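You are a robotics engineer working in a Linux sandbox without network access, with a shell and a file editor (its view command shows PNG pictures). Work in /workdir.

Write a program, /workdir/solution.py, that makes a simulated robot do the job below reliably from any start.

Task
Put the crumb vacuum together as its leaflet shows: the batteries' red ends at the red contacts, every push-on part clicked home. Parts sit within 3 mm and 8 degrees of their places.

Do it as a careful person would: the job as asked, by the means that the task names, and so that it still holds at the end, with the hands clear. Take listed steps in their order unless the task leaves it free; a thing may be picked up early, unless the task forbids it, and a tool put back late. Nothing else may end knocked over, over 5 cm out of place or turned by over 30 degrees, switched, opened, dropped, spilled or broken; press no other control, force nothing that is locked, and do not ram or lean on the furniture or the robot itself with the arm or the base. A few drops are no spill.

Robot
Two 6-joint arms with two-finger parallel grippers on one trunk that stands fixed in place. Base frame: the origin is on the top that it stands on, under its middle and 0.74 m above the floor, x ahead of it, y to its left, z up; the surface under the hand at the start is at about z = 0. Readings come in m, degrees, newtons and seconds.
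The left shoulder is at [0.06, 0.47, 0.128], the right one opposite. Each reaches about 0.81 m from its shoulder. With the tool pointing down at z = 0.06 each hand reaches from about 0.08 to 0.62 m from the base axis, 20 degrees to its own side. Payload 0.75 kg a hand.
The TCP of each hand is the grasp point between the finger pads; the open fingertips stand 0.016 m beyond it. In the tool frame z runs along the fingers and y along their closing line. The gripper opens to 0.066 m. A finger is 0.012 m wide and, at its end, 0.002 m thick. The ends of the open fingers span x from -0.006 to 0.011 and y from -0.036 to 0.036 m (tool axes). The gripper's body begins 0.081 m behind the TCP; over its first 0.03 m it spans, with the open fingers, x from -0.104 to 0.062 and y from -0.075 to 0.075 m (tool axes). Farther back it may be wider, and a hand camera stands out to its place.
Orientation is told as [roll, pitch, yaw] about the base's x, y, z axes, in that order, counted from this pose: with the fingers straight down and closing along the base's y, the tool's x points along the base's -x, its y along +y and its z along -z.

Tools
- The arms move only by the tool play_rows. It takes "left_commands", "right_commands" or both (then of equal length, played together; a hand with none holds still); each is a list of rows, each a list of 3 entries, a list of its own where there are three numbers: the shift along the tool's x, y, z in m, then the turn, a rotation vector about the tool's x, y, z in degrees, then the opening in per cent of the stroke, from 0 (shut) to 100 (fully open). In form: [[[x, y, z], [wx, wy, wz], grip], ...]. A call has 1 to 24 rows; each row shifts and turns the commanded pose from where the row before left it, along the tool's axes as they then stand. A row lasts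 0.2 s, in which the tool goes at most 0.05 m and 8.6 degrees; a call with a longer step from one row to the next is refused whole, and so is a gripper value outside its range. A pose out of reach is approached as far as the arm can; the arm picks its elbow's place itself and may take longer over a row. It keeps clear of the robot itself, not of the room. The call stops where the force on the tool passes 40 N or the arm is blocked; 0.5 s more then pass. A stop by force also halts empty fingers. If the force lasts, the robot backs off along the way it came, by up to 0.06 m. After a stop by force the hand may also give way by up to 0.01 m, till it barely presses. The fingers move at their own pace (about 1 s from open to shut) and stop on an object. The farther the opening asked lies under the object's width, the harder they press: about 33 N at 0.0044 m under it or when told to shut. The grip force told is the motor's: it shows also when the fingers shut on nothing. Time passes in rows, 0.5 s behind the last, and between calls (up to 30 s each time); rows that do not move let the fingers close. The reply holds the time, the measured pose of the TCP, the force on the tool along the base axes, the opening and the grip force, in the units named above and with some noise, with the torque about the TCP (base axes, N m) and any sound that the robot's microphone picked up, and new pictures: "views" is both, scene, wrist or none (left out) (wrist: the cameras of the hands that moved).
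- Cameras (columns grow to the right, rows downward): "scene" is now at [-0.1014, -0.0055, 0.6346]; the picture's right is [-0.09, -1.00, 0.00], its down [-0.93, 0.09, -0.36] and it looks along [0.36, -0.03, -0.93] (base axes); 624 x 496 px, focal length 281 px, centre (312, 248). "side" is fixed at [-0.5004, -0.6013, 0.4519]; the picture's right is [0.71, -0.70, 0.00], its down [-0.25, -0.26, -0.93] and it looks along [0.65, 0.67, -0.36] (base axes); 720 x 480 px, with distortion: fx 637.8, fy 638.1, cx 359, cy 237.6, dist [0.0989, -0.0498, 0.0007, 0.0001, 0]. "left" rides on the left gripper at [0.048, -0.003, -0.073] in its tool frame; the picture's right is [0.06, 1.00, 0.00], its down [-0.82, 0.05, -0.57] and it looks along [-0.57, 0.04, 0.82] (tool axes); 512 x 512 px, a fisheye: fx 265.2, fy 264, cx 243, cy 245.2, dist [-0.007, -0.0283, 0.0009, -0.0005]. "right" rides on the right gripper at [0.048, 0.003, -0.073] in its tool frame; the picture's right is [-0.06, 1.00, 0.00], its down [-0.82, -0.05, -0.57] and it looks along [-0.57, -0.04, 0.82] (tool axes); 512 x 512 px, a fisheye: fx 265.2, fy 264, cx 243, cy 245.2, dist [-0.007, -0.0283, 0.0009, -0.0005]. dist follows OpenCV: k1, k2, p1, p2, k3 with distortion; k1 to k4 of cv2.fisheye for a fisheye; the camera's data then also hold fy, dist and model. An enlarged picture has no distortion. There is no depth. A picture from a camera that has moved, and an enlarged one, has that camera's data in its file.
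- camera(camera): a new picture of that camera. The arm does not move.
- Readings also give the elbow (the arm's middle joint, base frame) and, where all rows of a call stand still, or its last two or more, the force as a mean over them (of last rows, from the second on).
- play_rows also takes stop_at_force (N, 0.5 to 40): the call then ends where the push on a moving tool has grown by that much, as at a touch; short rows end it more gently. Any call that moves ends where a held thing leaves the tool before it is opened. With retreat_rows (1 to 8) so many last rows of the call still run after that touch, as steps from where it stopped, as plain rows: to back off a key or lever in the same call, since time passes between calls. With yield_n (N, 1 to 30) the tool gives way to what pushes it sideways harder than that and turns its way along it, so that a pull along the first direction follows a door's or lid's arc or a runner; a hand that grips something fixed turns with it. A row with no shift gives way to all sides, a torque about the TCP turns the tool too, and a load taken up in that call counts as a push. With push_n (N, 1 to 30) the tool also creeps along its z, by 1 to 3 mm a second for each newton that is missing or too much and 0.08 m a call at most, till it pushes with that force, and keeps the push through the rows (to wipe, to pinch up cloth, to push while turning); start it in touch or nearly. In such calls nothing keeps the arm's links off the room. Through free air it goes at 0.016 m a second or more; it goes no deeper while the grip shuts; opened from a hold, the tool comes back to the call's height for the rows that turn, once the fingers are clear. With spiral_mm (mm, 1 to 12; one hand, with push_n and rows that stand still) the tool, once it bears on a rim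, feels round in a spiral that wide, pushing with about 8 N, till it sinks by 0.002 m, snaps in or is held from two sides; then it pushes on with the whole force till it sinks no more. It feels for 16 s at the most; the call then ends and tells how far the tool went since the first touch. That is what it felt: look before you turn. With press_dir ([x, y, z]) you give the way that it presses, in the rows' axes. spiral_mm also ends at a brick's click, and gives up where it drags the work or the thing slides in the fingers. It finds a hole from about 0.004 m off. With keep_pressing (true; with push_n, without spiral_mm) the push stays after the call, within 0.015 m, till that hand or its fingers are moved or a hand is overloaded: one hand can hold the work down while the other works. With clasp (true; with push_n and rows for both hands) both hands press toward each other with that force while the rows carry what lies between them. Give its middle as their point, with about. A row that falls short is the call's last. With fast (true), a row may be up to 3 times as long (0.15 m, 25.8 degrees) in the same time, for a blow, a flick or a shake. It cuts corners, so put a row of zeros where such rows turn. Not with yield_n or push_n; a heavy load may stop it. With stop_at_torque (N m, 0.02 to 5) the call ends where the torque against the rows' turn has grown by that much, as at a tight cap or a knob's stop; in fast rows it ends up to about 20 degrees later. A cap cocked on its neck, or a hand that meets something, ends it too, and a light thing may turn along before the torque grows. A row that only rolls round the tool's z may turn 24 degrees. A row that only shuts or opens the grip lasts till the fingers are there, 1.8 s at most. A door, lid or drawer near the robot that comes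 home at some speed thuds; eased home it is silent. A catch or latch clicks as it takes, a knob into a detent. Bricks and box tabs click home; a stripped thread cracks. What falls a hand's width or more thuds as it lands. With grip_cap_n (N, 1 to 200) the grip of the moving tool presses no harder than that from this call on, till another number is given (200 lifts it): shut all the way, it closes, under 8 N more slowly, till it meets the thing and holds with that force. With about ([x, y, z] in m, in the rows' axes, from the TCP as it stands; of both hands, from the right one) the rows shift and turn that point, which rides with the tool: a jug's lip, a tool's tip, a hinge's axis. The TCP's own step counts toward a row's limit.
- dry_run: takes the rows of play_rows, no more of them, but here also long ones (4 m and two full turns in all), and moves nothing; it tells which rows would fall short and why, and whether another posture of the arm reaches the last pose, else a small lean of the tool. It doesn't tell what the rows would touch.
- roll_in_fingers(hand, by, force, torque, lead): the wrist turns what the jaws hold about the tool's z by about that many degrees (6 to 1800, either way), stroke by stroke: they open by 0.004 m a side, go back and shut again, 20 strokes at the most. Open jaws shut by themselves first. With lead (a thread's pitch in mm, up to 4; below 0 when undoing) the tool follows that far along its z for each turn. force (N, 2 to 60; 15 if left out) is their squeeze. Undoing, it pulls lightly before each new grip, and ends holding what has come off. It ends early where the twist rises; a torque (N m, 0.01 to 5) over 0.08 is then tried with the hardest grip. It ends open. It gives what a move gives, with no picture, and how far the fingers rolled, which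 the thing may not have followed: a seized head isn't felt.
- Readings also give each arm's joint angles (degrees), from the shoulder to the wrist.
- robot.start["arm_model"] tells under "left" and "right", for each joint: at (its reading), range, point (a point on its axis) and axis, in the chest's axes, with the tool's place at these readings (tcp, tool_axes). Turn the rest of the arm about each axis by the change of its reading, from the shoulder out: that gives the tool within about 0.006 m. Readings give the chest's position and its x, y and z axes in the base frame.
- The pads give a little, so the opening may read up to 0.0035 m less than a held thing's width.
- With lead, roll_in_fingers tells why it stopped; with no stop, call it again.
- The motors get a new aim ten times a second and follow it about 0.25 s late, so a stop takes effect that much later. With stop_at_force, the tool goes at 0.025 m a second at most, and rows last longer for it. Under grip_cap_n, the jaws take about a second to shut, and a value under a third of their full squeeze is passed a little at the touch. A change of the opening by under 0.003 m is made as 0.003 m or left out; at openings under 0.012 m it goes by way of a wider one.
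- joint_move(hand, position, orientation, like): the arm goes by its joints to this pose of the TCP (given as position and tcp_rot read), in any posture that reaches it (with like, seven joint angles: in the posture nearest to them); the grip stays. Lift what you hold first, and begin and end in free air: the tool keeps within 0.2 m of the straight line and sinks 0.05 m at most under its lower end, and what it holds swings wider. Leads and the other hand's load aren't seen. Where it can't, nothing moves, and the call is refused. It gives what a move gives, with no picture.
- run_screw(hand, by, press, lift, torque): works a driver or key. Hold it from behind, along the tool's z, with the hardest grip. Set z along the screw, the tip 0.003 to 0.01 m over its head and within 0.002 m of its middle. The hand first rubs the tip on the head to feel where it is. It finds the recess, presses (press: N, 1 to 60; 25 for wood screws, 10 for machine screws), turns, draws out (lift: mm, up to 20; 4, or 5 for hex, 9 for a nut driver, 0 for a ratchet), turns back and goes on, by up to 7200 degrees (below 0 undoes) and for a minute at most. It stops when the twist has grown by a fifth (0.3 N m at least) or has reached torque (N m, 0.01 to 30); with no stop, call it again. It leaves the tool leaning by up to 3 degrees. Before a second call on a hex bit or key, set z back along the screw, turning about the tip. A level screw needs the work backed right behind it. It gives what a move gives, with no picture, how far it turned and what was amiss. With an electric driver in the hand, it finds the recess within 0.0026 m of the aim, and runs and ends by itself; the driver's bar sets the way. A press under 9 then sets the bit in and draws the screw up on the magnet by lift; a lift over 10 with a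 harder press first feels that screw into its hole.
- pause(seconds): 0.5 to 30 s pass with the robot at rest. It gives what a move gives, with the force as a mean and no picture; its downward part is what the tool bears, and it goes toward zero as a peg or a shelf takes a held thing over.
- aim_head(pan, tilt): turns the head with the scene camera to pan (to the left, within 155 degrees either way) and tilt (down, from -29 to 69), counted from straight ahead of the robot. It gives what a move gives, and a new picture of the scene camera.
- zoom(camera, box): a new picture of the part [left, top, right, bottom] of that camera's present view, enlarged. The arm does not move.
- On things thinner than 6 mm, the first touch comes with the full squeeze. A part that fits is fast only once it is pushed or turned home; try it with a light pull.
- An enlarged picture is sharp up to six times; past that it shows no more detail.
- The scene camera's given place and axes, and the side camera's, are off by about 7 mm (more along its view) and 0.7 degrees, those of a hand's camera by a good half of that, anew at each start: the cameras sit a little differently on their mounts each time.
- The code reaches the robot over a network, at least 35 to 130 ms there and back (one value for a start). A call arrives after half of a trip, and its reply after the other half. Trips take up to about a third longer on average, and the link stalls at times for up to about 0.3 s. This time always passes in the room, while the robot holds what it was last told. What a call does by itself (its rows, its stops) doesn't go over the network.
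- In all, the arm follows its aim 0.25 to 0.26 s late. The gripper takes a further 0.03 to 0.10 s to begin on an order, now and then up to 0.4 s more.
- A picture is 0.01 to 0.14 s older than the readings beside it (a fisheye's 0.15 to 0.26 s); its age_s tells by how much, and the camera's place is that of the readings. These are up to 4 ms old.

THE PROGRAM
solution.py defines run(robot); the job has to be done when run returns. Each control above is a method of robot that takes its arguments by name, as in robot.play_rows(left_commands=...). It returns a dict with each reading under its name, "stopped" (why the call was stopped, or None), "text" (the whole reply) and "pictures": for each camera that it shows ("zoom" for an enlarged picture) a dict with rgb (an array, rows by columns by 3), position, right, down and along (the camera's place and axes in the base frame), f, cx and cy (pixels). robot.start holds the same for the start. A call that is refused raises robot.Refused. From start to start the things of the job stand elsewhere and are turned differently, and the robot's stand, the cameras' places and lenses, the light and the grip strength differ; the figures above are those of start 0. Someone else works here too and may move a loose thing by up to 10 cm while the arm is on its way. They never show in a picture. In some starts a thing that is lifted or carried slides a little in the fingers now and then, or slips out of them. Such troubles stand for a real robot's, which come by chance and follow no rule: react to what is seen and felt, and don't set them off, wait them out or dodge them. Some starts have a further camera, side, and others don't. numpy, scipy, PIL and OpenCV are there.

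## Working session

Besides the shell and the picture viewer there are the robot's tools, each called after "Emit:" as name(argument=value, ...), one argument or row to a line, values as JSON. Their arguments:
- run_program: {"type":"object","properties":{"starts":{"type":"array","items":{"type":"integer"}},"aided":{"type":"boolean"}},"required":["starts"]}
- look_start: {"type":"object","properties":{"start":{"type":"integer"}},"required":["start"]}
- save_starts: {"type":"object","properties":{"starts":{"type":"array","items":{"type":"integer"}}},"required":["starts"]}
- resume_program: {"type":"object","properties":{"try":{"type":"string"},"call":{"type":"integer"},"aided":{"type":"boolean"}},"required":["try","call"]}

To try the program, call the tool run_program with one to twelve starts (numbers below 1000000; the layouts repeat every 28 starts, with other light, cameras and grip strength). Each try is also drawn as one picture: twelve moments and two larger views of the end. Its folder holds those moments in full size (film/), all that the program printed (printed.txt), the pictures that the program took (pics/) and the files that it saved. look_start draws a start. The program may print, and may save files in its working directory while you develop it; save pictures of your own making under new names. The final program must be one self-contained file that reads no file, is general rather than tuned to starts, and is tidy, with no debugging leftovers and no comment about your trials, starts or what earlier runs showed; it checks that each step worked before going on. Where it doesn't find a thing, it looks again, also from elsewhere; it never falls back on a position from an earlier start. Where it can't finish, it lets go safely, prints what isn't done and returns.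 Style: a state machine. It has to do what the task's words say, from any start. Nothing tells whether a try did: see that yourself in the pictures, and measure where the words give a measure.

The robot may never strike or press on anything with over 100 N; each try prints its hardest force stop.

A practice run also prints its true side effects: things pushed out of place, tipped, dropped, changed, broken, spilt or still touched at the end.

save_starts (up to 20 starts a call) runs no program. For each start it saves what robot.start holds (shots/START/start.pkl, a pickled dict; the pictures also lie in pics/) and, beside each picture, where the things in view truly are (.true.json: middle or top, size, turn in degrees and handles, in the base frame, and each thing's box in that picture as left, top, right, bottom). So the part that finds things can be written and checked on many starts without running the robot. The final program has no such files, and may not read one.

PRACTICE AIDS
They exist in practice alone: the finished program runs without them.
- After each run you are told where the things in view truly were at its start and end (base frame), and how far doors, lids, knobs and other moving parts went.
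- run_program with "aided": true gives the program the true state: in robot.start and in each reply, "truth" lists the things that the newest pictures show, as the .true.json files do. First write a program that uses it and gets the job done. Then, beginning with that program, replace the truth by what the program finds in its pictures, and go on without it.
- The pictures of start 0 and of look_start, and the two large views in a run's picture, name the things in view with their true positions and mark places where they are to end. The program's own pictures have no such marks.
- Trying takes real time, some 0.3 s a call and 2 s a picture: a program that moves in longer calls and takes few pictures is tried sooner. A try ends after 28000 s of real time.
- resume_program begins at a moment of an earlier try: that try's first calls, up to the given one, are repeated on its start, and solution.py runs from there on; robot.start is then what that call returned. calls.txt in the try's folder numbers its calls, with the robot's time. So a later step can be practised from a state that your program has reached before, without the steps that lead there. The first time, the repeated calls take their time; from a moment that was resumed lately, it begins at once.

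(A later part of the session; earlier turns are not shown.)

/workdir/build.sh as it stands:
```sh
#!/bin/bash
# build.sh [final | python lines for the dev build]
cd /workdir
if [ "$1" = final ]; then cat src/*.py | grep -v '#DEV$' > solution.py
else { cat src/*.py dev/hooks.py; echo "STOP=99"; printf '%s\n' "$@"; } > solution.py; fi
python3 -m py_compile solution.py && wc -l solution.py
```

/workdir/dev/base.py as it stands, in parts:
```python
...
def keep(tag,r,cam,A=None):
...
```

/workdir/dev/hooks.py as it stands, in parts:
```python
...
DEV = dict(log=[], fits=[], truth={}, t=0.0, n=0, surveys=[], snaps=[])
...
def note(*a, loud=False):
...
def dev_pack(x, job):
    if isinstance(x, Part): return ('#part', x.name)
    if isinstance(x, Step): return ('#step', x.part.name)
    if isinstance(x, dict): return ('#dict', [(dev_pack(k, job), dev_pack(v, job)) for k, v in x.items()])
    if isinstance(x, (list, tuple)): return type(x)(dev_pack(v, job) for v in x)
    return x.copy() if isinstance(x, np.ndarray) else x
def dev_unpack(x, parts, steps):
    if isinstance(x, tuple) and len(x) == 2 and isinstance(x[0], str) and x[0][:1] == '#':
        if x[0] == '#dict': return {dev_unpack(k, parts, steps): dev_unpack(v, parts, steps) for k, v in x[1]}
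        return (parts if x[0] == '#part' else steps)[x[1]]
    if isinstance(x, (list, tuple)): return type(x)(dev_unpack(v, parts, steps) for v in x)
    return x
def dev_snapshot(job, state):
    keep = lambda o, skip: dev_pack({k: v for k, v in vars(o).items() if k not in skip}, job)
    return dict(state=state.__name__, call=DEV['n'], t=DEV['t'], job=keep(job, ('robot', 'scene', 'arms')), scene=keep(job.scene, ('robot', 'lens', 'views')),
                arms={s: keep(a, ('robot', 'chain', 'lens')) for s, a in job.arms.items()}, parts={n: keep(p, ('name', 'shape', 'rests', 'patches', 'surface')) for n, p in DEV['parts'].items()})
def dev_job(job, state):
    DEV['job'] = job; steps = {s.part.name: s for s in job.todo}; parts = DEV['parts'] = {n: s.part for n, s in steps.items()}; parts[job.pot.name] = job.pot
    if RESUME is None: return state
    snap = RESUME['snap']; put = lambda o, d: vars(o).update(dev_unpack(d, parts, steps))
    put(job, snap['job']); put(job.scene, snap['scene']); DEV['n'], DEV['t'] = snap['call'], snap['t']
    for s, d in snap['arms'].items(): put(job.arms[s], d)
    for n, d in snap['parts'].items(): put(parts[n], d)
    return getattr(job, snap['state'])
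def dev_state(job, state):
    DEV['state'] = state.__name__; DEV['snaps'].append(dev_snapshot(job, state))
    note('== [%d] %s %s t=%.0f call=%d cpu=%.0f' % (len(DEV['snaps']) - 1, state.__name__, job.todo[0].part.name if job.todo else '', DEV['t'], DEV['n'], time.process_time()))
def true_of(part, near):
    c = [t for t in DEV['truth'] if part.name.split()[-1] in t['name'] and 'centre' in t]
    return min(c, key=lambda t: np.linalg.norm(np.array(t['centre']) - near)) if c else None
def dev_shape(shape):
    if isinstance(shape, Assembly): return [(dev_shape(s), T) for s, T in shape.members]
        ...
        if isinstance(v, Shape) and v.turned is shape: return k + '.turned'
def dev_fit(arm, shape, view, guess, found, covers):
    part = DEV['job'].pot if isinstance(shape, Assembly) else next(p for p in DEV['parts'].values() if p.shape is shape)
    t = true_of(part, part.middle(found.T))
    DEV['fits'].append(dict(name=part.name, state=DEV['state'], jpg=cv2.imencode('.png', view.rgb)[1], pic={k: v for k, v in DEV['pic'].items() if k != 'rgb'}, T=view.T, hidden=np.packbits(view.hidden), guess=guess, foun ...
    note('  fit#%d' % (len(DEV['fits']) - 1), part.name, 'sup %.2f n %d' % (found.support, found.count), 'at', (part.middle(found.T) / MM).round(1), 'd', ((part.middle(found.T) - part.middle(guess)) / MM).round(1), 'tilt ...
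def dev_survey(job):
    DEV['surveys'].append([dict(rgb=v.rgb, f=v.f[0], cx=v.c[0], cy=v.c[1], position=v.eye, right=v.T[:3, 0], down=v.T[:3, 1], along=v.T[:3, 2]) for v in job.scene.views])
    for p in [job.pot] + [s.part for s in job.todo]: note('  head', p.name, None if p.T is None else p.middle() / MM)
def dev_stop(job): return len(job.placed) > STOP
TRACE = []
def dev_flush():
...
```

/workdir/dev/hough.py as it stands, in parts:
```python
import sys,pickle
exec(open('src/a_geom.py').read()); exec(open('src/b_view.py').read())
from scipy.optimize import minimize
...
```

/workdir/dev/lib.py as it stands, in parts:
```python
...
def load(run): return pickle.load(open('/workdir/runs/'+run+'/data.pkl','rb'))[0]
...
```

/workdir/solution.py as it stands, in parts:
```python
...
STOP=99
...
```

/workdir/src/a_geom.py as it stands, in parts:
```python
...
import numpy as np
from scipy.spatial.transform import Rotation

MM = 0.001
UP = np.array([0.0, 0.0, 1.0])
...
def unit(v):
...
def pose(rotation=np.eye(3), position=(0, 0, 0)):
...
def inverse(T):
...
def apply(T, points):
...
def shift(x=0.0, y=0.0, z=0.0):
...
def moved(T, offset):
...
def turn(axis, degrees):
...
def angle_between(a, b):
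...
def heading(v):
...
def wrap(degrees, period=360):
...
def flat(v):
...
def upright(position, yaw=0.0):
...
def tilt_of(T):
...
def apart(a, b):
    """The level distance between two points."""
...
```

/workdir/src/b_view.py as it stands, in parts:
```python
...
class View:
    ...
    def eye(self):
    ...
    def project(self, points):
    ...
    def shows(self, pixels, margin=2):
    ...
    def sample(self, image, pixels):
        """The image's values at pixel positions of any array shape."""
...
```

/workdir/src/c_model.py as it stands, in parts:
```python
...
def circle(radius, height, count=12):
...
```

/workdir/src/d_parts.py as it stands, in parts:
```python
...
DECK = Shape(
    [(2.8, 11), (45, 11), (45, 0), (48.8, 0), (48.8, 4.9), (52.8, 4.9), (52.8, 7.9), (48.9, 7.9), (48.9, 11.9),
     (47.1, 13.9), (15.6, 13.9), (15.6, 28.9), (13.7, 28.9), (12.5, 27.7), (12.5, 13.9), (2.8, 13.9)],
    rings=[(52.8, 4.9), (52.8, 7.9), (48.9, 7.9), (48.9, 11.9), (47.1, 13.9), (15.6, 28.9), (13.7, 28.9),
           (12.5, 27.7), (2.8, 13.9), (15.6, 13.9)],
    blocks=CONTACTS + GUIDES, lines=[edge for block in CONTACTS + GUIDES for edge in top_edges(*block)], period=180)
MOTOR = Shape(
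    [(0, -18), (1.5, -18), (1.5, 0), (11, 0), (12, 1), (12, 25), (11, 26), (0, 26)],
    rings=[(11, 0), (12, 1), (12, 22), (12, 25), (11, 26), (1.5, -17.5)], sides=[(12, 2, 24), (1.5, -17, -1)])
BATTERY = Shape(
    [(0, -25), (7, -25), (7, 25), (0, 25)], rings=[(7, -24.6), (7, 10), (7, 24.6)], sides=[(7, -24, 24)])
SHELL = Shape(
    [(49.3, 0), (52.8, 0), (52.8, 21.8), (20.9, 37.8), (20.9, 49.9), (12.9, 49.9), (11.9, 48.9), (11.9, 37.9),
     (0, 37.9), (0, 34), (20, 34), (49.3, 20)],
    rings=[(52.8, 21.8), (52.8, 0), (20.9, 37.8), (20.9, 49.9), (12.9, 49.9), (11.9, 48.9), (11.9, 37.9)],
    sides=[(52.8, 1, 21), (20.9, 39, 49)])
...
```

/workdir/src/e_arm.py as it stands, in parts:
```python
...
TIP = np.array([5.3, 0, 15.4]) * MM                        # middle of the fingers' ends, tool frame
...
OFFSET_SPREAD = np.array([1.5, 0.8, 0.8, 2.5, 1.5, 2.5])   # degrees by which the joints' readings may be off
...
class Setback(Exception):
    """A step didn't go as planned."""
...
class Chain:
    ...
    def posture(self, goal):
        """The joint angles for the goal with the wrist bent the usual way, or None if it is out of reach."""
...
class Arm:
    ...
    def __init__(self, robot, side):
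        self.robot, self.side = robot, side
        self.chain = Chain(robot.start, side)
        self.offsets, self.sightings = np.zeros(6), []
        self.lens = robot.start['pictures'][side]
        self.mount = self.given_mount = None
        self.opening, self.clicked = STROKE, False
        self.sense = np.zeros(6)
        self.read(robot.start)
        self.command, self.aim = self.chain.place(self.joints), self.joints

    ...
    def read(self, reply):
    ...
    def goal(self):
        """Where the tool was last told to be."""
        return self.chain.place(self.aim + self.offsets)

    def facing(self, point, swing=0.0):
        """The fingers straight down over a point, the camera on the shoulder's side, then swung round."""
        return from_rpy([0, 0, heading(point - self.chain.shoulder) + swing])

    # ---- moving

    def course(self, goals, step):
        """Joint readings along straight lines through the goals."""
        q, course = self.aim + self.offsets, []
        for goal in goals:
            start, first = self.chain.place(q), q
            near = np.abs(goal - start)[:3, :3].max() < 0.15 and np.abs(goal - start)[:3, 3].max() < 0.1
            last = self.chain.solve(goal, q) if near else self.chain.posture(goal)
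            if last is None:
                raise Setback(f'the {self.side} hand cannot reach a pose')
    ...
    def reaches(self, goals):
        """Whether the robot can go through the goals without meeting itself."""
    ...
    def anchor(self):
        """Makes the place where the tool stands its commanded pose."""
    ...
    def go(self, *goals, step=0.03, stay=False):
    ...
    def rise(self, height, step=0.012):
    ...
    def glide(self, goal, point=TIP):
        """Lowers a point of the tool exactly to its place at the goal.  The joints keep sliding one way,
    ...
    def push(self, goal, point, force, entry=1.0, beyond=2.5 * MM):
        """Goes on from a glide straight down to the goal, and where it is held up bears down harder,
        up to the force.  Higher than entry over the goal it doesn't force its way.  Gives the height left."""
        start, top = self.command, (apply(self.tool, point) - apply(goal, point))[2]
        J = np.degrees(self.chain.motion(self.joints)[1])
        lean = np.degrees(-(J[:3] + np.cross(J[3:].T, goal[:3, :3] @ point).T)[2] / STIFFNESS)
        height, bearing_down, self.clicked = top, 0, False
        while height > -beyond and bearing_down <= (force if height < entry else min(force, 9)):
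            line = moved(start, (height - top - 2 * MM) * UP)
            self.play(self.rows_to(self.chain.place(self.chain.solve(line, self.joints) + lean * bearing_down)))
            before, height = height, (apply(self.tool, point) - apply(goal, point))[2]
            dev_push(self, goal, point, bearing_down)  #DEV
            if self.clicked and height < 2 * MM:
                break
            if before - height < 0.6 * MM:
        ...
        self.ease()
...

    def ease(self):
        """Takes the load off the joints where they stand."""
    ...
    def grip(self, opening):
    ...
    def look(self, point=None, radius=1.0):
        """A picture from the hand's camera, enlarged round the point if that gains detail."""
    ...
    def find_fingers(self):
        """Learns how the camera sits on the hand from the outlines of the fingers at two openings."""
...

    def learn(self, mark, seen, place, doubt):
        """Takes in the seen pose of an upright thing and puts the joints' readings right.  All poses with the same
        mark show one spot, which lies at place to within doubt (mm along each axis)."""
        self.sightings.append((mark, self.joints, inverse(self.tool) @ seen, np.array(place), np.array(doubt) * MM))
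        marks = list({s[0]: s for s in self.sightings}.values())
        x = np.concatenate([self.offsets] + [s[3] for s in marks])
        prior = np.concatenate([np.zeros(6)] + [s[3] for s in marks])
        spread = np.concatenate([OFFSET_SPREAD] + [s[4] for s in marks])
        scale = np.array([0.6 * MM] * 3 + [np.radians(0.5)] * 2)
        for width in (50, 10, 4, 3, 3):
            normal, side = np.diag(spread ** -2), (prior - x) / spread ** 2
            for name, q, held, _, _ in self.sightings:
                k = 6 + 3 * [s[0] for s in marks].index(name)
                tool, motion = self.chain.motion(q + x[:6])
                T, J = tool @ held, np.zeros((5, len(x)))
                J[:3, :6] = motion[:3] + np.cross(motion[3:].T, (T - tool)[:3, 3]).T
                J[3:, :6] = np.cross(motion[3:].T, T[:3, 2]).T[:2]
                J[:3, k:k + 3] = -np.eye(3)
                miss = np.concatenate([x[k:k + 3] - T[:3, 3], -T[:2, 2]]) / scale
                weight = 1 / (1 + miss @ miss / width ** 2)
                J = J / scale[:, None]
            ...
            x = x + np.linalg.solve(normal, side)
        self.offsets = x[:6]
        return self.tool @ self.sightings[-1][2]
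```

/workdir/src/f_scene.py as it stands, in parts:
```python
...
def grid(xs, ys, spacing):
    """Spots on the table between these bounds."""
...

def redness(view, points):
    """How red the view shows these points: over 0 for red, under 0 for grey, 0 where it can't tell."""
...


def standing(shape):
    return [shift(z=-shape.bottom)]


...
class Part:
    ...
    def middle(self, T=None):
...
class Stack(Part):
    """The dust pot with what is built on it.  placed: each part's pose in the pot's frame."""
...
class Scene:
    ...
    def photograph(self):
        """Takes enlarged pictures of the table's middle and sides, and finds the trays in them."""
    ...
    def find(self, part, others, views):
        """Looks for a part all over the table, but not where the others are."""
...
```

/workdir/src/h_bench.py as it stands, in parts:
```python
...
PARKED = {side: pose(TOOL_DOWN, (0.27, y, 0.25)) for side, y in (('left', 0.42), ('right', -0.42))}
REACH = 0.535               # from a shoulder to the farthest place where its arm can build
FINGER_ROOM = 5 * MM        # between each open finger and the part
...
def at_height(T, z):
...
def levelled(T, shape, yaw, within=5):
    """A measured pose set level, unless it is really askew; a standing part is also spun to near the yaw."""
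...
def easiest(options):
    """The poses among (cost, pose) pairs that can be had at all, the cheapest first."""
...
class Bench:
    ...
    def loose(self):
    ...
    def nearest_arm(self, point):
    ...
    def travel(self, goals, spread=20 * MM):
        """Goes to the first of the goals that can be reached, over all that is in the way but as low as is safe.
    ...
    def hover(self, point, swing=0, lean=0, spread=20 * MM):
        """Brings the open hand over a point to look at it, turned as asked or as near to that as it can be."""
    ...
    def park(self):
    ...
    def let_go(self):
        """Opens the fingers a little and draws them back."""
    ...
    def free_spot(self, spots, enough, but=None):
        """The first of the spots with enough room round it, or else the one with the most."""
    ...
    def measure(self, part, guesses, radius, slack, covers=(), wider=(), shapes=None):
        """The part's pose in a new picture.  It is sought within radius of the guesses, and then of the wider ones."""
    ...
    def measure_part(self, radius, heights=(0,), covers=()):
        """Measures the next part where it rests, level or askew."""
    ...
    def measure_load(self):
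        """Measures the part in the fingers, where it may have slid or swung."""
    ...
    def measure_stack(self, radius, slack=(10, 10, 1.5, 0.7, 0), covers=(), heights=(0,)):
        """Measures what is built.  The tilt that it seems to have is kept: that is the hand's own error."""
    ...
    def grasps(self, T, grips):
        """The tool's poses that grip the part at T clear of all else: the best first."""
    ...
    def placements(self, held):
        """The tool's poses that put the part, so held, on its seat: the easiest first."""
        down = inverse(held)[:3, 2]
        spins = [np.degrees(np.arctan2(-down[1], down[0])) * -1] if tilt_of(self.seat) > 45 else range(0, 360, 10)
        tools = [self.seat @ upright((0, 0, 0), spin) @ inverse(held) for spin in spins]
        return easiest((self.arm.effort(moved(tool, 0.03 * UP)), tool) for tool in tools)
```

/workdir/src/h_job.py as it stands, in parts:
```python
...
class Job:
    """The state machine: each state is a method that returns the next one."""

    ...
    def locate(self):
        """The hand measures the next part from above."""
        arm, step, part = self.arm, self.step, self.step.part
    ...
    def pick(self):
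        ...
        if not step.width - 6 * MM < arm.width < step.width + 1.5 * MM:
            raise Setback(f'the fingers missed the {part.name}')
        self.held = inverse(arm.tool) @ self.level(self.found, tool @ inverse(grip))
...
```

```bash
cd /workdir && git init -q 2>/dev/null; rm src/h_job.py && python3 - <<'E'
s=open('src/h_bench.py').read()
s=s.replace("""        down = inverse(held)[:3, 2]
        spins = [np.degrees(np.arctan2(-down[1], down[0])) * -1] if tilt_of(self.seat) > 45 else range(0, 360, 10)
""","""        spins = [-heading(inverse(held)[:, 2])] if tilt_of(self.seat) > 45 else range(0, 360, 10)
""")
open('src/h_bench.py','w').write(s)
s=open('src/a_geom.py').read()
s=s.replace("from scipy.spatial.transform import Rotation","from scipy.spatial import KDTree\nfrom scipy.spatial.transform import Rotation")
open('src/a_geom.py','w').write(s)
s=open('src/e_arm.py').read()
s=s.replace("""        self.offsets, self.sightings = np.zeros(6), []
""","""        self.offsets, self.sightings = np.zeros(6), []
        self.drift = np.zeros(3)        # from where the head has a thing to where this hand measures it
""")
s=s.replace("""    # ---- moving

""","""    def effort(self, tool):
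        \"\"\"How far the wrist has to turn from its ease for this pose, in steps of 30 degrees.\"\"\"
        q = self.chain.posture(tool)
        if q is None:
            return np.inf
        return (abs(q[4] - 45) + 0.3 * abs(q[5]) if angle_between(tool[:3, 2], -UP) > 45 else abs(q[5])) / 30

    # ---- moving

""")
s=s.replace("height, bearing_down, self.clicked = top, 0, False","height, bearing_down = top, 0")
s=s.replace("""    def learn(self, mark, seen, place, doubt):
        \"\"\"Takes in the seen pose of an upright thing and puts the joints' readings right.  All poses with the same
        mark show one spot, which lies at place to within doubt (mm along each axis).\"\"\"
        self.sightings.append((mark, self.joints, inverse(self.tool) @ seen, np.array(place), np.array(doubt) * MM))
        marks = list({s[0]: s for s in self.sightings}.values())
        x = np.concatenate([self.offsets] + [s[3] for s in marks])
        prior = np.concatenate([np.zeros(6)] + [s[3] for s in marks])
        spread = np.concatenate([OFFSET_SPREAD] + [s[4] for s in marks])
""","""    def learn(self, sightings, place):
        \"\"\"Puts the joints' readings right.  The sightings, as (readings, pose on the tool), show one upright
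        thing; it stands at about the place and at just that height.\"\"\"
        x, prior = np.concatenate([self.offsets, place]), np.concatenate([np.zeros(6), place])
        spread = np.concatenate([OFFSET_SPREAD, np.array([8, 8, 0.3]) * MM])
""")
s=s.replace("""            for name, q, held, _, _ in self.sightings:
                k = 6 + 3 * [s[0] for s in marks].index(name)
                tool, motion = self.chain.motion(q + x[:6])
                T, J = tool @ held, np.zeros((5, len(x)))
""","""            for q, seen in sightings:
                tool, motion = self.chain.motion(q + x[:6])
                T, J = tool @ seen, np.zeros((5, 9))
""")
s=s.replace("""                J[:3, k:k + 3] = -np.eye(3)
                miss = np.concatenate([x[k:k + 3] - T[:3, 3], -T[:2, 2]]) / scale
""","""                J[:3, 6:] = -np.eye(3)
                miss = np.concatenate([x[6:] - T[:3, 3], -T[:2, 2]]) / scale
""")
s=s.replace("""        self.offsets = x[:6]
        return self.tool @ self.sightings[-1][2]
""","""        self.offsets = x[:6]
""")
s=s.replace("self.offsets, self.sightings = np.zeros(6), []","self.offsets, self.calibrated = np.zeros(6), False")
open('src/e_arm.py','w').write(s)
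E
cat > src/i_job.py <<'E'
# ---------------------------------------------------------------- the job

MOST_SETBACKS = 8           # in one step
# Where a part is aimed after it has missed its opening: mm along and across the camera's line of sight.
AIMS = np.array([(0, 0, 0), (0, 0, 0), (1.7, 0, 0), (-1.7, 0, 0), (0, 1.6, 0), (0, -1.6, 0), (3.2, 0, 0), (-3.2, 0, 0)]) * MM


class Job(Bench):
    """The state machine: each state is a method that returns the next one."""

    def __init__(self, robot):
        super().__init__(robot)
        self.sighted = False        # the hand has measured the stack since the head last looked
        self.fitted = False         # the part has been let go on the stack
        self.setbacks = self.misses = self.pressings = 0

    def run(self):
        state = self.prepare
        state = dev_job(self, state)  #DEV
        while state:
            state = dev_state(self, state)  #DEV
            try:
                state = state()
            except (Setback, self.robot.Refused) as trouble:
                print(f'Setback in "{state.__name__}": {trouble}')
                dev_setback(state, trouble)  #DEV
                self.setbacks += 1
                state = self.recover if self.setbacks <= MOST_SETBACKS else self.give_up

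    # ---- getting the lie of the land

    def prepare(self):
        """Both hands go out of the head's view and learn how their cameras sit."""
        for arm in self.arms:
            arm.go(at_height(arm.goal, 0.25), PARKED[arm.side], step=0.045)
            arm.anchor()
            arm.find_fingers()
        return self.survey

    def survey(self):
        """The head finds the stack and the loose parts."""
        self.park()
        self.scene.photograph()
        seen = []
        for part in sorted([self.stack] + [step.part for step in self.todo], key=lambda p: (not p.patches, -p.shape.size)):
            if self.scene.find(part, seen, self.scene.views):
                seen.append(part)
        dev_survey(self)  #DEV
        self.sighted = False
        return self.plan

    def look_around(self):
        """The hands look from above for what the head hasn't found."""
        missing = self.stack if self.stack.T is None else self.part
        others = [part for part in self.loose() + [self.stack] if part.T is not None]
        for self.arm in self.arms:
            side = np.sign(self.arm.chain.shoulder[1])
            for x, y in ((0.22, 0.26), (0.22, 0.06), (0.08, 0.2)):
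                self.hover(np.array([x, side * y, 0.16]))
                if self.scene.find(missing, others, [self.arm.look()]):
                    missing.T = moved(missing.T, -self.arm.drift)
                    break
            self.park()
            if missing.T is not None:
                return self.plan
        raise Setback(f'the {missing.name} is nowhere to be seen')

    def plan(self):
        """Chooses the hand for the next step, and sees that it knows where the stack stands."""
        if not self.todo:
            return self.finish
        if self.stack.T is None or self.part.T is None:
            return self.survey if self.sighted else self.look_around
        arm, work = self.nearest_arm(self.part.middle()), self.locate
        if apart(self.stack.middle(), arm.chain.shoulder) > REACH:
            arm, work = self.nearest_arm(self.stack.middle()), self.shift_stack
        if self.sighted:
            return work if arm is self.arm else self.survey
        self.arm, self.site = arm, upright(self.stack.T[:3, 3] + arm.drift, heading(self.site[:, 0]))
        return self.inspect if arm.calibrated else self.calibrate

    def calibrate(self):
        """The hand looks at the stack from several sides, to learn by how much its readings are off."""
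        arm, top, sightings = self.arm, shift(z=self.stack.shape.top), []
        radius, heights = 0.035, (0, -5, 5, -10, 10, -15, 15)
        for swing, lean in ((0, 0), (-55, 0), (50, 0), (0, -20)):
            self.hover((self.site @ top)[:3, 3], swing, lean)
            self.measure_stack(radius, (10, 10, 10, 4, 0), heights=heights)
            sightings.append((arm.joints, inverse(arm.tool) @ self.site @ top))
            arm.learn(sightings, (self.stack.T @ top)[:3, 3])
            self.site = arm.tool @ sightings[-1][1] @ inverse(top)
            radius, heights = 0.012, (0, -4, 4)
        arm.calibrated = True
        return self.inspect

    def inspect(self):
        """The hand measures the stack from straight above."""
        before = self.site
        self.hover(apply(before, self.stack.shape.top * UP))
        self.measure_stack(0.02, heights=(0, -4, 4))
        self.arm.drift = flat((self.site - self.stack.T)[:3, 3])
        self.sighted = apart(before[:3, 3], self.site[:3, 3]) < 8 * MM
        return self.plan if self.sighted else self.inspect

    def shift_stack(self):
        """Takes the stack by its uppermost middle part and slides it to where both hands reach it."""
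        arm, step = self.arm, [step for step in self.done if tilt_of(step.seat) < 45][-1]
        spots = grid((0.12, 0.26), (-0.04, 0.04), 0.01)
        spots = spots[np.argsort([max(apart(spot, a.chain.shoulder) for a in self.arms) + 0.5 * apart(spot, self.site[:3, 3])
                                  + np.abs(spot[1]) for spot in spots])]
        way = flat(self.free_spot(spots, 0.075, but=self.stack) - self.site[:3, 3])
        T = self.site @ self.stack.placed[step.part]
        if step.part.shape.period == 180:
            T = self.measure(step.part, [T], 3 * MM, (3, 3, 1.5, 1, 0))
        tools = [T @ grip for grip in step.grips if angle_between(grip[:3, 2], -UP) < 5]
        self.travel((moved(tool, 0.035 * UP) for tool in easiest((arm.effort(tool), tool) for tool in tools)), 0)
        tool = max(tools, key=lambda tool: np.sum(tool[:3, :3] * arm.goal[:3, :3]))
        arm.grip(step.width + 2 * FINGER_ROOM)
        arm.glide(tool)
        arm.grip(step.shut)
        arm.go(moved(tool, 2 * MM * UP), moved(tool, way + 2 * MM * UP), moved(tool, way), step=4 * MM, stay=True)
        arm.grip(step.width + 2 * FINGER_ROOM)
        arm.rise(0.035)
        self.site = moved(self.site, way)
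        return self.survey

    # ---- one step of the leaflet

    def locate(self):
        """The hand measures the next part from above."""
        arm, step, part = self.arm, self.step, self.part
        self.found = moved(part.T, arm.drift)
        point = flat(part.middle(self.found)) + part.top(self.found) * UP
        tools = self.grasps(self.found, step.grips) or self.grasps(self.found, step.spare) or [pose(arm.facing(point))]
        self.hover(point, wrap(heading(-tools[0][:, 0]) - heading(point - arm.chain.shoulder)))
        self.measure_part(0.022, heights=(0, -4, 4))
        arm.drift = flat(part.middle(self.found) - part.middle())
        return self.pick

    def pick(self):
        """Grips the part, in a way that lets it be fitted if there is one, and lifts it."""
        arm, step, part = self.arm, self.step, self.part
        fitting = (tool for tool in self.grasps(self.found, step.grips) if self.placements(inverse(tool) @ self.found))
        for tools, then in ((fitting, self.carry), (self.grasps(self.found, step.spare), self.put_down)):
            tool = next((tool for tool in tools if arm.reaches([moved(tool, 0.04 * UP), tool])), None)
            if tool is not None:
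                break
        else:
            raise Setback(f'the fingers cannot get at the {part.name}')
        self.grip = inverse(self.found) @ tool
        over = moved(tool, (part.top(self.found) - apply(tool, TIP)[2] + 14 * MM) * UP)
        arm.go(at_height(over, max(over[2, 3], arm.goal[2, 3] - 0.01)), over, step=0.02, stay=True)
        self.measure_part(4 * MM, covers=[(self.stack.shape, self.site)])
        arm.grip(step.width + 2 * FINGER_ROOM)
        arm.glide(self.found @ self.grip)
        note('  at grip', (arm.tool - self.found @ self.grip)[:3, 3] / MM, arm.force)  #DEV
        arm.grip(step.shut)
        note('  width', arm.width / MM)  #DEV
        if not max(step.width - 6 * MM, step.shut + 0.5 * MM) < arm.width < step.width + 1.5 * MM:
            raise Setback(f'the fingers missed the {part.name}')
        self.held = inverse(arm.tool) @ self.found
        self.held[1, 3] = 0
        part.T, self.fitted, self.misses = None, False, 0
        arm.rise(0.02, step=5 * MM)
        self.measure_load()
        return then

    def carry(self):
        """Takes the part over its seat and measures the two against each other."""
        arm, step = self.arm, self.step
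        wide = self.part.shape.radius > 40 * MM     # it has to be held aside for the stack to show
        self.travel((moved(tool, (step.entry + 20 * MM) * UP - 20 * MM * wide * unit(flat(tool[:3, 0])))
                     for tool in self.placements(self.held)), 0)
        self.measure_load()
        covers = [(self.part.shape, arm.tool @ self.held)]
        if wide:
            self.measure_stack(1 * MM, (1, 1, 0.3, 0.3, 0), covers)
        elif angle_between(arm.tool[:3, 2], -UP) > 45:
            self.measure_stack(5 * MM, (4, 4, 4, 3, 0), covers)
        else:
            self.measure_stack(5 * MM, (3, 3, 1.5, 0.7, 0), covers)
        return self.insert

    def insert(self):
        """Lowers the part into its seat and pushes it as hard as the grip allows.  If it misses the opening it
        is lifted again and aimed a little differently."""
        arm, step = self.arm, self.step
        tools = self.placements(self.held)
        if not tools or self.misses == len(AIMS) or angle_between(self.held[2, :3], self.grip[:3, 2]) > 25:
            raise Setback(f'the {self.part.name} does not go in as it is held')
        tool = max(tools, key=lambda tool: np.sum(tool[:3, :3] * arm.goal[:3, :3]))
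        tool = moved(tool, turn(UP, heading(tool[:, 1]) + 90) @ AIMS[self.misses])
        point = apply(self.held, self.part.shape.bottom * UP * (tilt_of(step.seat) < 45))
        inside = step.entry - step.short - 3 * MM
        arm.go(at_height(tool, arm.goal[2, 3]), step=0.008, stay=True)
        arm.glide(moved(tool, (step.entry + 2 * MM) * self.site[:3, 2]), point)
        arm.clicked, self.pressings = False, 0
        left = arm.push(moved(tool, step.short * UP), point, step.force, inside, 0 if step.short else 1.5 * MM)
        note('  left', left / MM, arm.clicked)  #DEV
        if left > inside:
            self.misses += 1
            arm.rise(0.015, step=5 * MM)
            return self.carry
        self.fitted = True
        self.let_go()
        return self.check

    def check(self):
        """Looks how the part sits.  It is done once it has clicked, or lies flush if it has no catch."""
        arm, step, part = self.arm, self.step, self.part
        self.hover(flat(part.middle(self.found)) + part.top(self.found) * UP, (0, 45, -45)[self.setbacks % 3], spread=0)
        self.fitted = arm.clicked
        if not part.outer:
            self.measure_stack(6 * MM, covers=[(part.shape, self.found)])
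        over = (part.middle(self.found) - part.middle(self.seat))[2]
        self.found = levelled(moved(self.found, -over * UP), part.shape, heading(self.found[:, 0]))
        self.measure_part(6 * MM, np.arange(0, max(over / MM, 0) + 4, 3), [(self.stack.shape, self.site)])
        self.fitted = True
        off = part.middle(self.found) - part.middle(self.seat)
        askew = angle_between(self.found[:3, 2], self.seat[:3, 2])
        note('  sits', off / MM, askew)  #DEV
        if part.shape is BATTERY and self.reversed():
            raise Setback('a battery lies the wrong way round')
        if not arm.clicked and (askew > 6 or off[2] > step.entry - 2 * MM or np.hypot(*off[:2]) > (8 if part.outer else 3) * MM):
            self.setbacks += 1
            return self.pick if self.setbacks <= MOST_SETBACKS else self.give_up
        if arm.clicked or off[2] < 1.5 * MM and (not step.snaps or self.pressings == 3):
            return self.accept
        if self.pressings == 3:
            raise Setback(f'the {part.name} does not go home')
        return self.press

    def reversed(self):
        """Whether the battery's red end lies away from the red contact."""
        view = self.arm.look()
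        ends = [redness(view, apply(self.seat, circle(2 * MM, z * MM))) for z in (18, -18)]
        return ends[0] < ends[1]

    def press(self):
        """Pushes the part home with the fingertips."""
        arm, step = self.arm, self.step
        off = self.part.middle(self.found) - self.part.middle(self.seat)
        T = moved(self.found if self.part.outer else self.seat, -off[2] * UP * self.part.outer)
        tools, proud = easiest((arm.effort(T @ way), T @ way) for way in step.presses), max(off[2], 0)
        arm.opening = step.span
        self.travel((moved(tool, (proud + 20 * MM) * UP) for tool in tools), 0)
        tool = max(tools, key=lambda tool: np.sum(tool[:3, :3] * arm.goal[:3, :3]))
        arm.grip(step.span)
        arm.glide(moved(tool, (proud + 2.5 * MM) * UP))
        self.pressings += 1
        left = arm.push(tool, TIP, 34 if step.snaps else 9, beyond=4 * MM)
        note('  left', left / MM, arm.clicked)  #DEV
        self.found = moved(self.found, (max(left, 0) - proud) * UP)
        arm.rise(0.02, step=6 * MM)
        return self.check

    def accept(self):
        """Counts the part as built in."""
        step, part, T = self.step, self.part, self.stack.T
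        if step.snaps and not self.arm.clicked:
            print(f'The {part.name} sits flush after a firm push, but no click was heard.')
        place = self.stack.placed[step.base] @ step.seat
        if part.outer:
            self.site = self.found @ inverse(place)
        self.stack = Stack({**self.stack.placed, part: place})
        self.stack.T = T
        self.done.append(self.todo.pop(0))
        self.fitted, self.setbacks = False, 0
        if part.outer:
            self.measure_stack(4 * MM)
        if part.shape is DECK:
            self.turn_batteries()
        return self.plan

    def turn_batteries(self):
        """Sets each battery's seat so that its red end comes to the red contact."""
        view = self.arm.look()
        for step in self.todo:
            if step.part.shape is BATTERY:
                seat = self.site @ self.stack.placed[step.base] @ step.seat
                ends = [redness(view, apply(seat, np.array([(-4, y, z) for y in (-3, 0, 3)]) * MM)) for z in (27.3, -27.3)]
                note('  contacts', ends)  #DEV
                if ends[0] < ends[1]:
                    step.seat = step.seat @ pose(turn([1, 0, 0], 180))

    # ---- when something goes wrong

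    def recover(self):
        """Gets the hand clear and goes on from what it then holds and sees."""
        arm = self.arm
        if self.held is not None:
            arm.grip(self.step.shut)
            if arm.width < self.step.shut + 0.6 * MM:
                self.found, self.held = arm.tool @ self.held, None
                self.fitted = apart(self.part.middle(self.found), self.site[:3, 3]) < 0.04
                arm.clicked = False
        if self.held is None:
            arm.grip(arm.width + 6 * MM)
        arm.ease()
        arm.rise(0.025)
        if self.held is not None:
            return self.put_down
        if self.fitted:
            return self.accept if arm.clicked and self.setbacks > 2 else self.check
        return self.survey if all(arm.mount is not None for arm in self.arms) else self.prepare

    def put_down(self):
        """Lays the part on a free spot, turned so that it can be gripped well."""
        arm, step, part = self.arm, self.step, self.part
        side = np.sign(arm.chain.shoulder[1])
        spots = grid((0.08, 0.28), (0.1, 0.34), 0.01) * (1, side, 1)
        spots = spots[np.argsort([abs(apart(spot, arm.chain.shoulder) - 0.33) for spot in spots])]
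        spot = self.free_spot(spots, part.shape.size + 0.025)
        rest = part.rests[0 if angle_between(self.grip[:3, 2], -UP) > 45 and len(part.rests) > 1 else -1]
        rests = [upright(spot, yaw) @ rest for yaw in ALL_ROUND]
        tools = easiest((arm.effort(T @ self.grip) + 2 * arm.effort(T @ step.grips[0]), T @ self.grip) for T in rests)
        self.travel((moved(tool, 0.015 * UP) for tool in tools), 0)
        tool = max(tools, key=lambda tool: np.sum(tool[:3, :3] * arm.goal[:3, :3]))
        arm.push(tool, TIP, 3)
        self.let_go()
        return self.survey

    def give_up(self):
        """Sets down what is held, takes the hand away and tells what is left."""
        arm = self.arm
        for action in (lambda: self.held is None or arm.push(at_height(arm.goal, 0), TIP, 3),
                       lambda: self.held is None or self.let_go(), self.park):
            try:
                action()
            except (Setback, self.robot.Refused):
                pass
        print('Not done:', ', '.join(step.part.name for step in self.todo) or 'taking the hands away')

    def finish(self):
        self.park()
        print('The crumb vacuum is put together.')


def run(robot):
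    Job(robot).run()
E
python3 - <<'E'
s=open('/workdir/dev/hooks.py').read()
s=s.replace("""    if isinstance(x, Part): return ('#part', x.name)
""","""    if isinstance(x, Stack): return ('#stack', (dev_pack(x.placed, job), x.T))
    if isinstance(x, Arm): return ('#arm', x.side)
    if isinstance(x, Part): return ('#part', x.name)
""")
s=s.replace("""        return (parts if x[0] == '#part' else steps)[x[1]]
""","""        if x[0] == '#stack':
            st = Stack(dev_unpack(x[1][0], parts, steps)); st.T = x[1][1]; return st
        if x[0] == '#arm': return next(a for a in DEV['job'].arms if a.side == x[1])
        return (parts if x[0] == '#part' else steps)[x[1]]
""")
s=s.replace("arms={s: keep(a, ('robot', 'chain', 'lens')) for s, a in job.arms.items()}","arms=[keep(a, ('robot', 'chain', 'lens')) for a in job.arms]")
s=s.replace("('name', 'shape', 'rests', 'patches', 'surface')","('name', 'shape', 'rests', 'patches', 'surface', 'outer')")
s=s.replace("steps = {s.part.name: s for s in job.todo}; parts = DEV['parts'] = {n: s.part for n, s in steps.items()}; parts[job.pot.name] = job.pot","steps = {s.part.name: s for s in job.done + job.todo}; parts = DEV['parts'] = {n: s.part for n, s in steps.items()}")
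s=s.replace("for s, d in snap['arms'].items(): put(job.arms[s], d)","for a, d in zip(job.arms, snap['arms']): put(a, d)")
s=s.replace("""DEV['t'], DEV['n'], time.process_time()))
""","""DEV['t'], DEV['n'], time.process_time()))
    return (lambda: None) if len(job.done) > STOP else state
def dev_setback(state, trouble):
    note('!! SETBACK', state.__name__, trouble, '@', ' < '.join('%s:%d' % (f.name, f.lineno) for f in traceback.extract_tb(trouble.__traceback__)[:0:-1]))
""")
s=s.replace("""def dev_fit(arm, shape, view, guess, found, covers):
    part = DEV['job'].pot if isinstance(shape, Assembly) else next(p for p in DEV['parts'].values() if p.shape is shape)
""","""def dev_fit(arm, part, view, guess, found, covers):
    shape = part.shape
""")
s=s.replace("[job.pot] + [s.part","[job.stack] + [s.part")
s=s.replace("def dev_stop(job): return len(job.placed) > STOP\n","")
s=s.replace("jpg=cv2.imencode('.png', view.rgb)[1]","jpg=cv2.imencode('.jpg', view.rgb, [cv2.IMWRITE_JPEG_QUALITY, 95])[1]")
s=s.replace("DEV['surveys'].append([dict(rgb=v.rgb,","DEV['surveys'].append([dict(jpg=cv2.imencode('.jpg', v.rgb, [cv2.IMWRITE_JPEG_QUALITY, 95])[1],")
open('/workdir/dev/hooks.py','w').write(s)
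E
./build.sh; df -h /workdir | tail -1; du -sh runs; ls runs/024*; ls runs/024*/pics | wc -l; cat dev/t3[0-6].py | head -80
```

```text
1752 solution.py
/dev/vda        252G  2.4G   79G   3% /
773M	runs
calls.txt
data.pkl
film
film.png
log.txt
pics
printed.txt
solution.py
104
import pickle,numpy as np,cv2
d=pickle.load(open('/workdir/runs/019_start1/data.pkl','rb')); R=d['ramp']
im=np.full((760,1200,3),255,np.uint8)
for j in range(5):
    r=[x for x in R if x[0]==j]; c=np.array([x[1][j] for x in r]); q=np.array([x[2] for x in r])
    ox,oy=200+400*(j%3),190+380*(j//3); s=170/np.abs(c).max()
    cv2.line(im,(ox-180,oy),(ox+180,oy),(200,200,200));cv2.line(im,(ox,oy-180),(ox,oy+180),(200,200,200)); cv2.line(im,(ox-180,oy+180),(ox+180,oy-180),(200,200,200))
    for k in range(6):
        col=(0,0,0) if k==j else [(255,0,0),(0,160,0),(0,0,255),(255,0,255),(0,170,255),(255,200,0)][k]
        y=q[:,k]-(q[0,k] if k!=j else q[:,k].mean())
        P=np.stack([ox+c*s,oy-y*s],1).astype(np.int32); cv2.polylines(im,[P],False,col,1,cv2.LINE_AA)
        if k==j:
            for p in P: cv2.circle(im,tuple(p),2,col,-1)
    cv2.putText(im,'J%d amp %.1f mean %.2f'%(j+1,np.abs(c).max(),q[:,j].mean()),(ox-180,oy-170),0,0.5,(0,0,0))
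cv2.imwrite('/workdir/v/a.png',im)
import pickle,numpy as np,sys
np.set_printoptions(precision=2,suppress=True,linewidth=170)
d=pickle.load(open('/workdir/runs/020_start1/data.pkl','rb')); R=d['ramp']
for k,r in enumerate(R):
    if k%2==0 or r[0]=='tiny': print(r[0],'%.0f'%r[1],r[2][:5],((r[3]-R[0][3])*1000).round(1),r[5],r[6])
exec(open('/workdir/dev/lib.py').read())
np.set_printoptions(precision=2,suppress=True,linewidth=170)
d=pickle.load(open('/workdir/runs/019_start1/data.pkl','rb')); ch=Chain(d['start'],'left')
L=[l for l in d['log'] if l[7]=='ramp']
rows=[]
for side,t,c,q,F,M,w,st in L:
    J=np.degrees(ch.motion(q)[1]); tau=-J.T@np.concatenate([F,M]); rows.append(np.concatenate([c,q,np.degrees(tau/STIFFNESS)]))
R=np.array(rows); im=np.full((900,1300,3),255,np.uint8); x=10+np.arange(len(R))*1280/len(R)
for j in range(5):
    oy=90+180*j; s=70 if j in(1,2) else 110
    c0=R[0,j]; 
    for y,col in ((R[:,j]-c0,(160,160,160)),(R[:,6+j]-R[:,6+j].mean(),(0,0,0)),(R[:,6+j]+R[:,12+j]-(R[:,6+j]+R[:,12+j]).mean(),(0,0,255))):
        if j>2 and col==(0,0,255): continue
        cv2.polylines(im,[np.stack([x,oy-y*s],1).astype(np.int32)],False,col,1,cv2.LINE_AA)
cv2.imwrite('/workdir/v/a.png',im)
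print(R[0])
import pickle,numpy as np,sys,glob
np.set_printoptions(precision=1,suppress=True,linewidth=190)
d=pickle.load(open(glob.glob('/workdir/runs/%s*/data.pkl'%sys.argv[1])[0],'rb')); R=d['ramp']
for n in dict.fromkeys(r[0] for r in R):
    r=[x for x in R if x[0]==n]; print(n,'dt %.2f'%((r[-1][1]-r[0][1])/(len(r)-1)))
    for k in range(3): print('  ','xyz'[k],np.array([x[3][k]*1000 for x in r]))
    print('   J5',np.array([x[2][4] for x in r]))
exec(open('/workdir/dev/fits.py').read().split("if __name__")[0])
d=pickle.load(open('/workdir/runs/018_start1/data.pkl','rb')); ims=[]
for i in (11,12,13,14,15,16,18,19,20):
    f,v,S,cov=getfit(d,i); t=time.time(); g=f['guess']
    if i==15:
        S=Assembly([(POT,I4),(VALVE,shift(z=12*MM)),(FILTER.turned,shift(z=29*MM))]); cov=[(HOUSING,last.T)]
        r=fit(v,S,g,(1,1,0.5,0.3,0),cov)
    else: r=search(v,S,[moved(g,z*MM*UP) for z in ((0,-3,3) if i!=16 else (0,4,8))],4*MM if i!=11 else 0.022,(3,3,3,4,0),cov)
    last=r
    print(i,f['name'],'%.2f -> %.2f'%(f['support'],r.support),r.count,(r.T-g)[:3,3]*1000,'tilt %.1f'%tilt_of(r.T),'%.2fs'%(time.time()-t))
    if i in(14,15,19,20): ims.append(overlay(v,[(S,r.T,cov)],500,pad=30))
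sheet(ims,2)
exec(open('/workdir/dev/fits.py').read().split("if __name__")[0])
d=pickle.load(open('/workdir/runs/025_start1/data.pkl','rb')); ims=[]
f,v,S,cov=getfit(d,1); g=f['guess']; print(v.rgb.shape, v.fisheye, f['found'][:3,3])
best=[]
for k in range(60):
    r=np.random.RandomState(k); T=moved(g,r.randn(3)*2*MM)@pose(rotation_by(r.randn(3)*0.025))
    a=fit(v,S,T,(5,5,5,4,4),cov); best.append(a)
best.sort(key=lambda a:-a.support)
for a in best[:6]: print('%.2f'%a.support,a.count,apply(a.T,(0,0,0.09))*1000,'%.1f'%tilt_of(a.T),heading(a.T[:,0])-heading(g[:,0]))
print('found',apply(f['found'],(0,0,0.09))*1000,heading(f['found'][:,0])-heading(g[:,0]))
ims=[overlay(v,[(S,T,cov)],1100,pad=10)[250:850] for T in (f['found'],best[0].T)]
sheet(ims,1)
exec(open('/workdir/dev/fits.py').read().split("if __name__")[0])
from scipy.optimize import minimize
d=pickle.load(open('/workdir/runs/024_start1/data.pkl','rb')); d2=pickle.load(open('/workdir/runs/025_start1/data.pkl','rb'))
V_=[]
for dd,i in ((d,38),(d,39),(d,40),(d,43),(d,49),(d2,1)):
    f,v,S,cov=getfit(dd,i); T=f['found']
    if isinstance(S,Assembly): T=T@S.members[-1][1]
    V_.append([v,T,cov])
def lines(p):
    cx,cy,hx,hy,top,g1,g2,gh,gy,gt=p
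    B=[((sx*cx,sy*cy,top-5),(hx,hy,5)) for sx in(-1,1) for sy in(-1,1)]+[((s*g,0,gt-3),(gh,gy,3)) for s in(-1,1) for g in(g1,g2)]
    return np.array([e for b in B for e in top_edges(*b)])*MM
def score(p,v,T,cov,blur=1.0):
```

```bash
cd /workdir && python3 - <<'E'
s=open('src/i_job.py').read()
s=s.replace("""        if part.shape is BATTERY and self.reversed():
            raise Setback('a battery lies the wrong way round')
""","")
a=s.index("    def reversed(self):"); b=s.index("    def press(self):")
s=s[:a]+s[b:]
s=s.replace("""        arm.drift = flat(part.middle(self.found) - part.middle())
        return self.pick
""","""        arm.drift = flat(part.middle(self.found) - part.middle())
        if part.shape is BATTERY:
            self.found = red_end_first(arm.look(), self.found, 18, 7)
        return self.pick
""")
a=s.index("        if part.shape is DECK:\n            self.turn_batteries()"); b=s.index("    # ---- when something goes wrong")
s=s[:a]+"""        if DECK in (part.shape, step.base.shape) and part.shape is not BATTERY and not part.shape is SHELL:
            view = self.arm.look()
            for later in (later for later in self.todo if later.part.shape is BATTERY):
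                deck = self.site @ self.stack.placed[later.base]
                later.seat = inverse(deck) @ red_end_first(view, deck @ later.seat, 27.3, 4)
        return self.plan

"""+s[b:]
s=s.replace("if DECK in (part.shape, step.base.shape) and part.shape is not BATTERY and not part.shape is SHELL:","if part.shape in (DECK, MOTOR):")
s=s.replace("""                arm.clicked = False
        if self.held is None:""","""        if self.held is None:""")
s=s.replace("part.T, self.fitted, self.misses = None, False, 0","part.T, self.fitted, arm.clicked, self.misses, self.pressings = None, False, False, 0, 0")
s=s.replace("        arm.clicked, self.pressings = False, 0\n","")
open('src/i_job.py','w').write(s)
s=open('src/f_scene.py').read()
a=s.index("def redness("); b=s.index("def standing(")
s=s[:a]+'''def red_end_first(view, T, along, over):
    """The lying pose T, turned round if need be so that its axis points to where the view shows red:
    of two spots, so many mm along the axis either way and over it."""
    spots = np.array([[(-over, y, z) for y in (-2, 0, 2)] for z in (along, -along)]) * MM
    pixels = view.project(apply(T, spots))
    tones = view.sample(view.tone, pixels)
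    front, back = np.mean((tones[..., 0] - tones[..., 1] - 0.25) * view.shows(pixels), 1)
    note('  red', front, back)  #DEV
    return T if front >= back else T @ pose(turn([1, 0, 0], 180))


'''+s[b:]
open('src/f_scene.py','w').write(s)
E
./build.sh; python3 - <<'E'
import pickle,json,numpy as np,glob
d=pickle.load(open(glob.glob('/workdir/runs/024*/data.pkl')[0],'rb'))
f=d['fits'][46]; print(f['truth'], np.degrees(np.arctan2(f['found'][1,2],f['found'][0,2])))
t=json.load(open(glob.glob('/workdir/shots/1/pics/*scene.true.json')[0]))
for x in (t['things'] if isinstance(t,dict) else t): print({k:v for k,v in x.items() if k!='box'})
E
grep tray runs/014*/log.txt; grep head runs/014*/log.txt
```

```text
1740 solution.py
{'name': 'small motor', 'centre': [0.077, -0.274, 0.016], 'size': [0.024, 0.024, 0.044], 'yaw': -128.0, 'tilt': 90, 'foot_top_z': [-0.001, 0.033]} 141.38114414804159
{'name': 'dust pot', 'centre': [0.191, -0.01, 0.021], 'size': [0.104, 0.104, 0.042], 'yaw': 162.0, 'tilt': 0, 'foot_top_z': [0.0, 0.042]}
{'name': 'mesh filter', 'centre': [0.223, 0.183, 0.01], 'size': [0.089, 0.089, 0.012], 'yaw': -92.0, 'tilt': 0, 'foot_top_z': [0.004, 0.017]}
{'name': 'fan wheel', 'centre': [0.071, 0.31, 0.013], 'size': [0.056, 0.056, 0.017], 'yaw': -70.0, 'tilt': 0, 'foot_top_z': [0.004, 0.021]}
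{'name': 'small motor', 'centre': [0.077, -0.274, 0.016], 'size': [0.024, 0.024, 0.044], 'yaw': -128.0, 'tilt': 90, 'foot_top_z': [-0.001, 0.033]}
{'name': 'red-tipped battery', 'centre': [0.111, -0.14, 0.011], 'size': [0.014, 0.014, 0.05], 'yaw': -94.0, 'tilt': 90, 'foot_top_z': [0.003, 0.019]}
{'name': 'red-tipped battery', 'centre': [0.108, -0.19, 0.011], 'size': [0.014, 0.014, 0.05], 'yaw': -94.0, 'tilt': 90, 'foot_top_z': [0.003, 0.019]}
{'name': 'inlet valve', 'centre': [0.093, 0.185, 0.009], 'size': [0.03, 0.03, 0.01], 'yaw': -92.0, 'tilt': 0, 'foot_top_z': [0.004, 0.014]}
{'name': 'fan housing', 'centre': [0.246, 0.317, 0.02], 'size': [0.106, 0.106, 0.032], 'yaw': -106.0, 'tilt': 0, 'foot_top_z': [0.004, 0.036]}
{'name': 'battery deck', 'centre': [0.244, -0.176, 0.019], 'size': [0.106, 0.106, 0.029], 'yaw': -94.0, 'tilt': 0, 'foot_top_z': [0.004, 0.033]}
{'name': 'top shell', 'centre': [0.236, -0.3, 0.029], 'size': [0.106, 0.106, 0.05], 'yaw': -94.0, 'tilt': 0, 'foot_top_z': [0.004, 0.054]}
{'name': 'push button', 'centre': [-0.001, -0.24, 0.01], 'size': [0.023, 0.023, 0.02], 'yaw': 156.0, 'tilt': 0, 'foot_top_z': [0.0, 0.02]}
{'name': 'crumb vacuum leaflet', 'centre': [0.483, 0.022, 0.133], 'size': [0.42, 0.193, 0.265], 'yaw': -101.0, 'tilt': 0, 'foot_top_z': [0.0, 0.265]}
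{'name': 'green parts tray', 'centre': [0.18, -0.234, 0.011], 'size': [0.26, 0.27, 0.022], 'yaw': -94.0, 'tilt': 0, 'foot_top_z': [0.0, 0.022]}
{'name': 'green parts tray', 'centre': [0.165, 0.248, 0.007], 'size': [0.26, 0.27, 0.014], 'yaw': -92.0, 'tilt': 0, 'foot_top_z': [0.0, 0.014]}
{'name': 'yellow cloth', 'centre': [0.319, -0.551, 0.019], 'corners': [[0.192, -0.551, 0.016], [0.378, -0.655, 0.007], [0.413, -0.554, 0.001], [0.205, -0.461, 0.001]], 'top_z': 0.071, 'own_corners': [[0.415, -0.625, 0.001], [0.371, -0.531, 0.001], [0.205, -0.461, 0.001], [0.344, -0.548, 0.047]], 'lies_open': 0.27}
tray left 0.581 [ 0.17  0.24 -0.  ] -2.717
tray right 0.66 [ 0.18 -0.24  0.  ] -4.197
  head dust pot [197.87 -10.35  20.97]
  head inlet valve [ 99.44 187.64   9.  ]
  head mesh filter [230.32 184.05   8.36]
  head fan housing [254.4  317.76  20.11]
  head fan wheel [ 78.03 312.77  12.44]
  head battery deck [ 247.7  -177.58   18.67]
  head motor [  79.97 -274.37   16.01]
  head first battery [ 109.91 -190.04   11.  ]
  head second battery [ 113.56 -140.05   11.  ]
  head top shell [ 238.88 -302.06   29.06]
  head push button [   0.84 -239.3     9.99]
```

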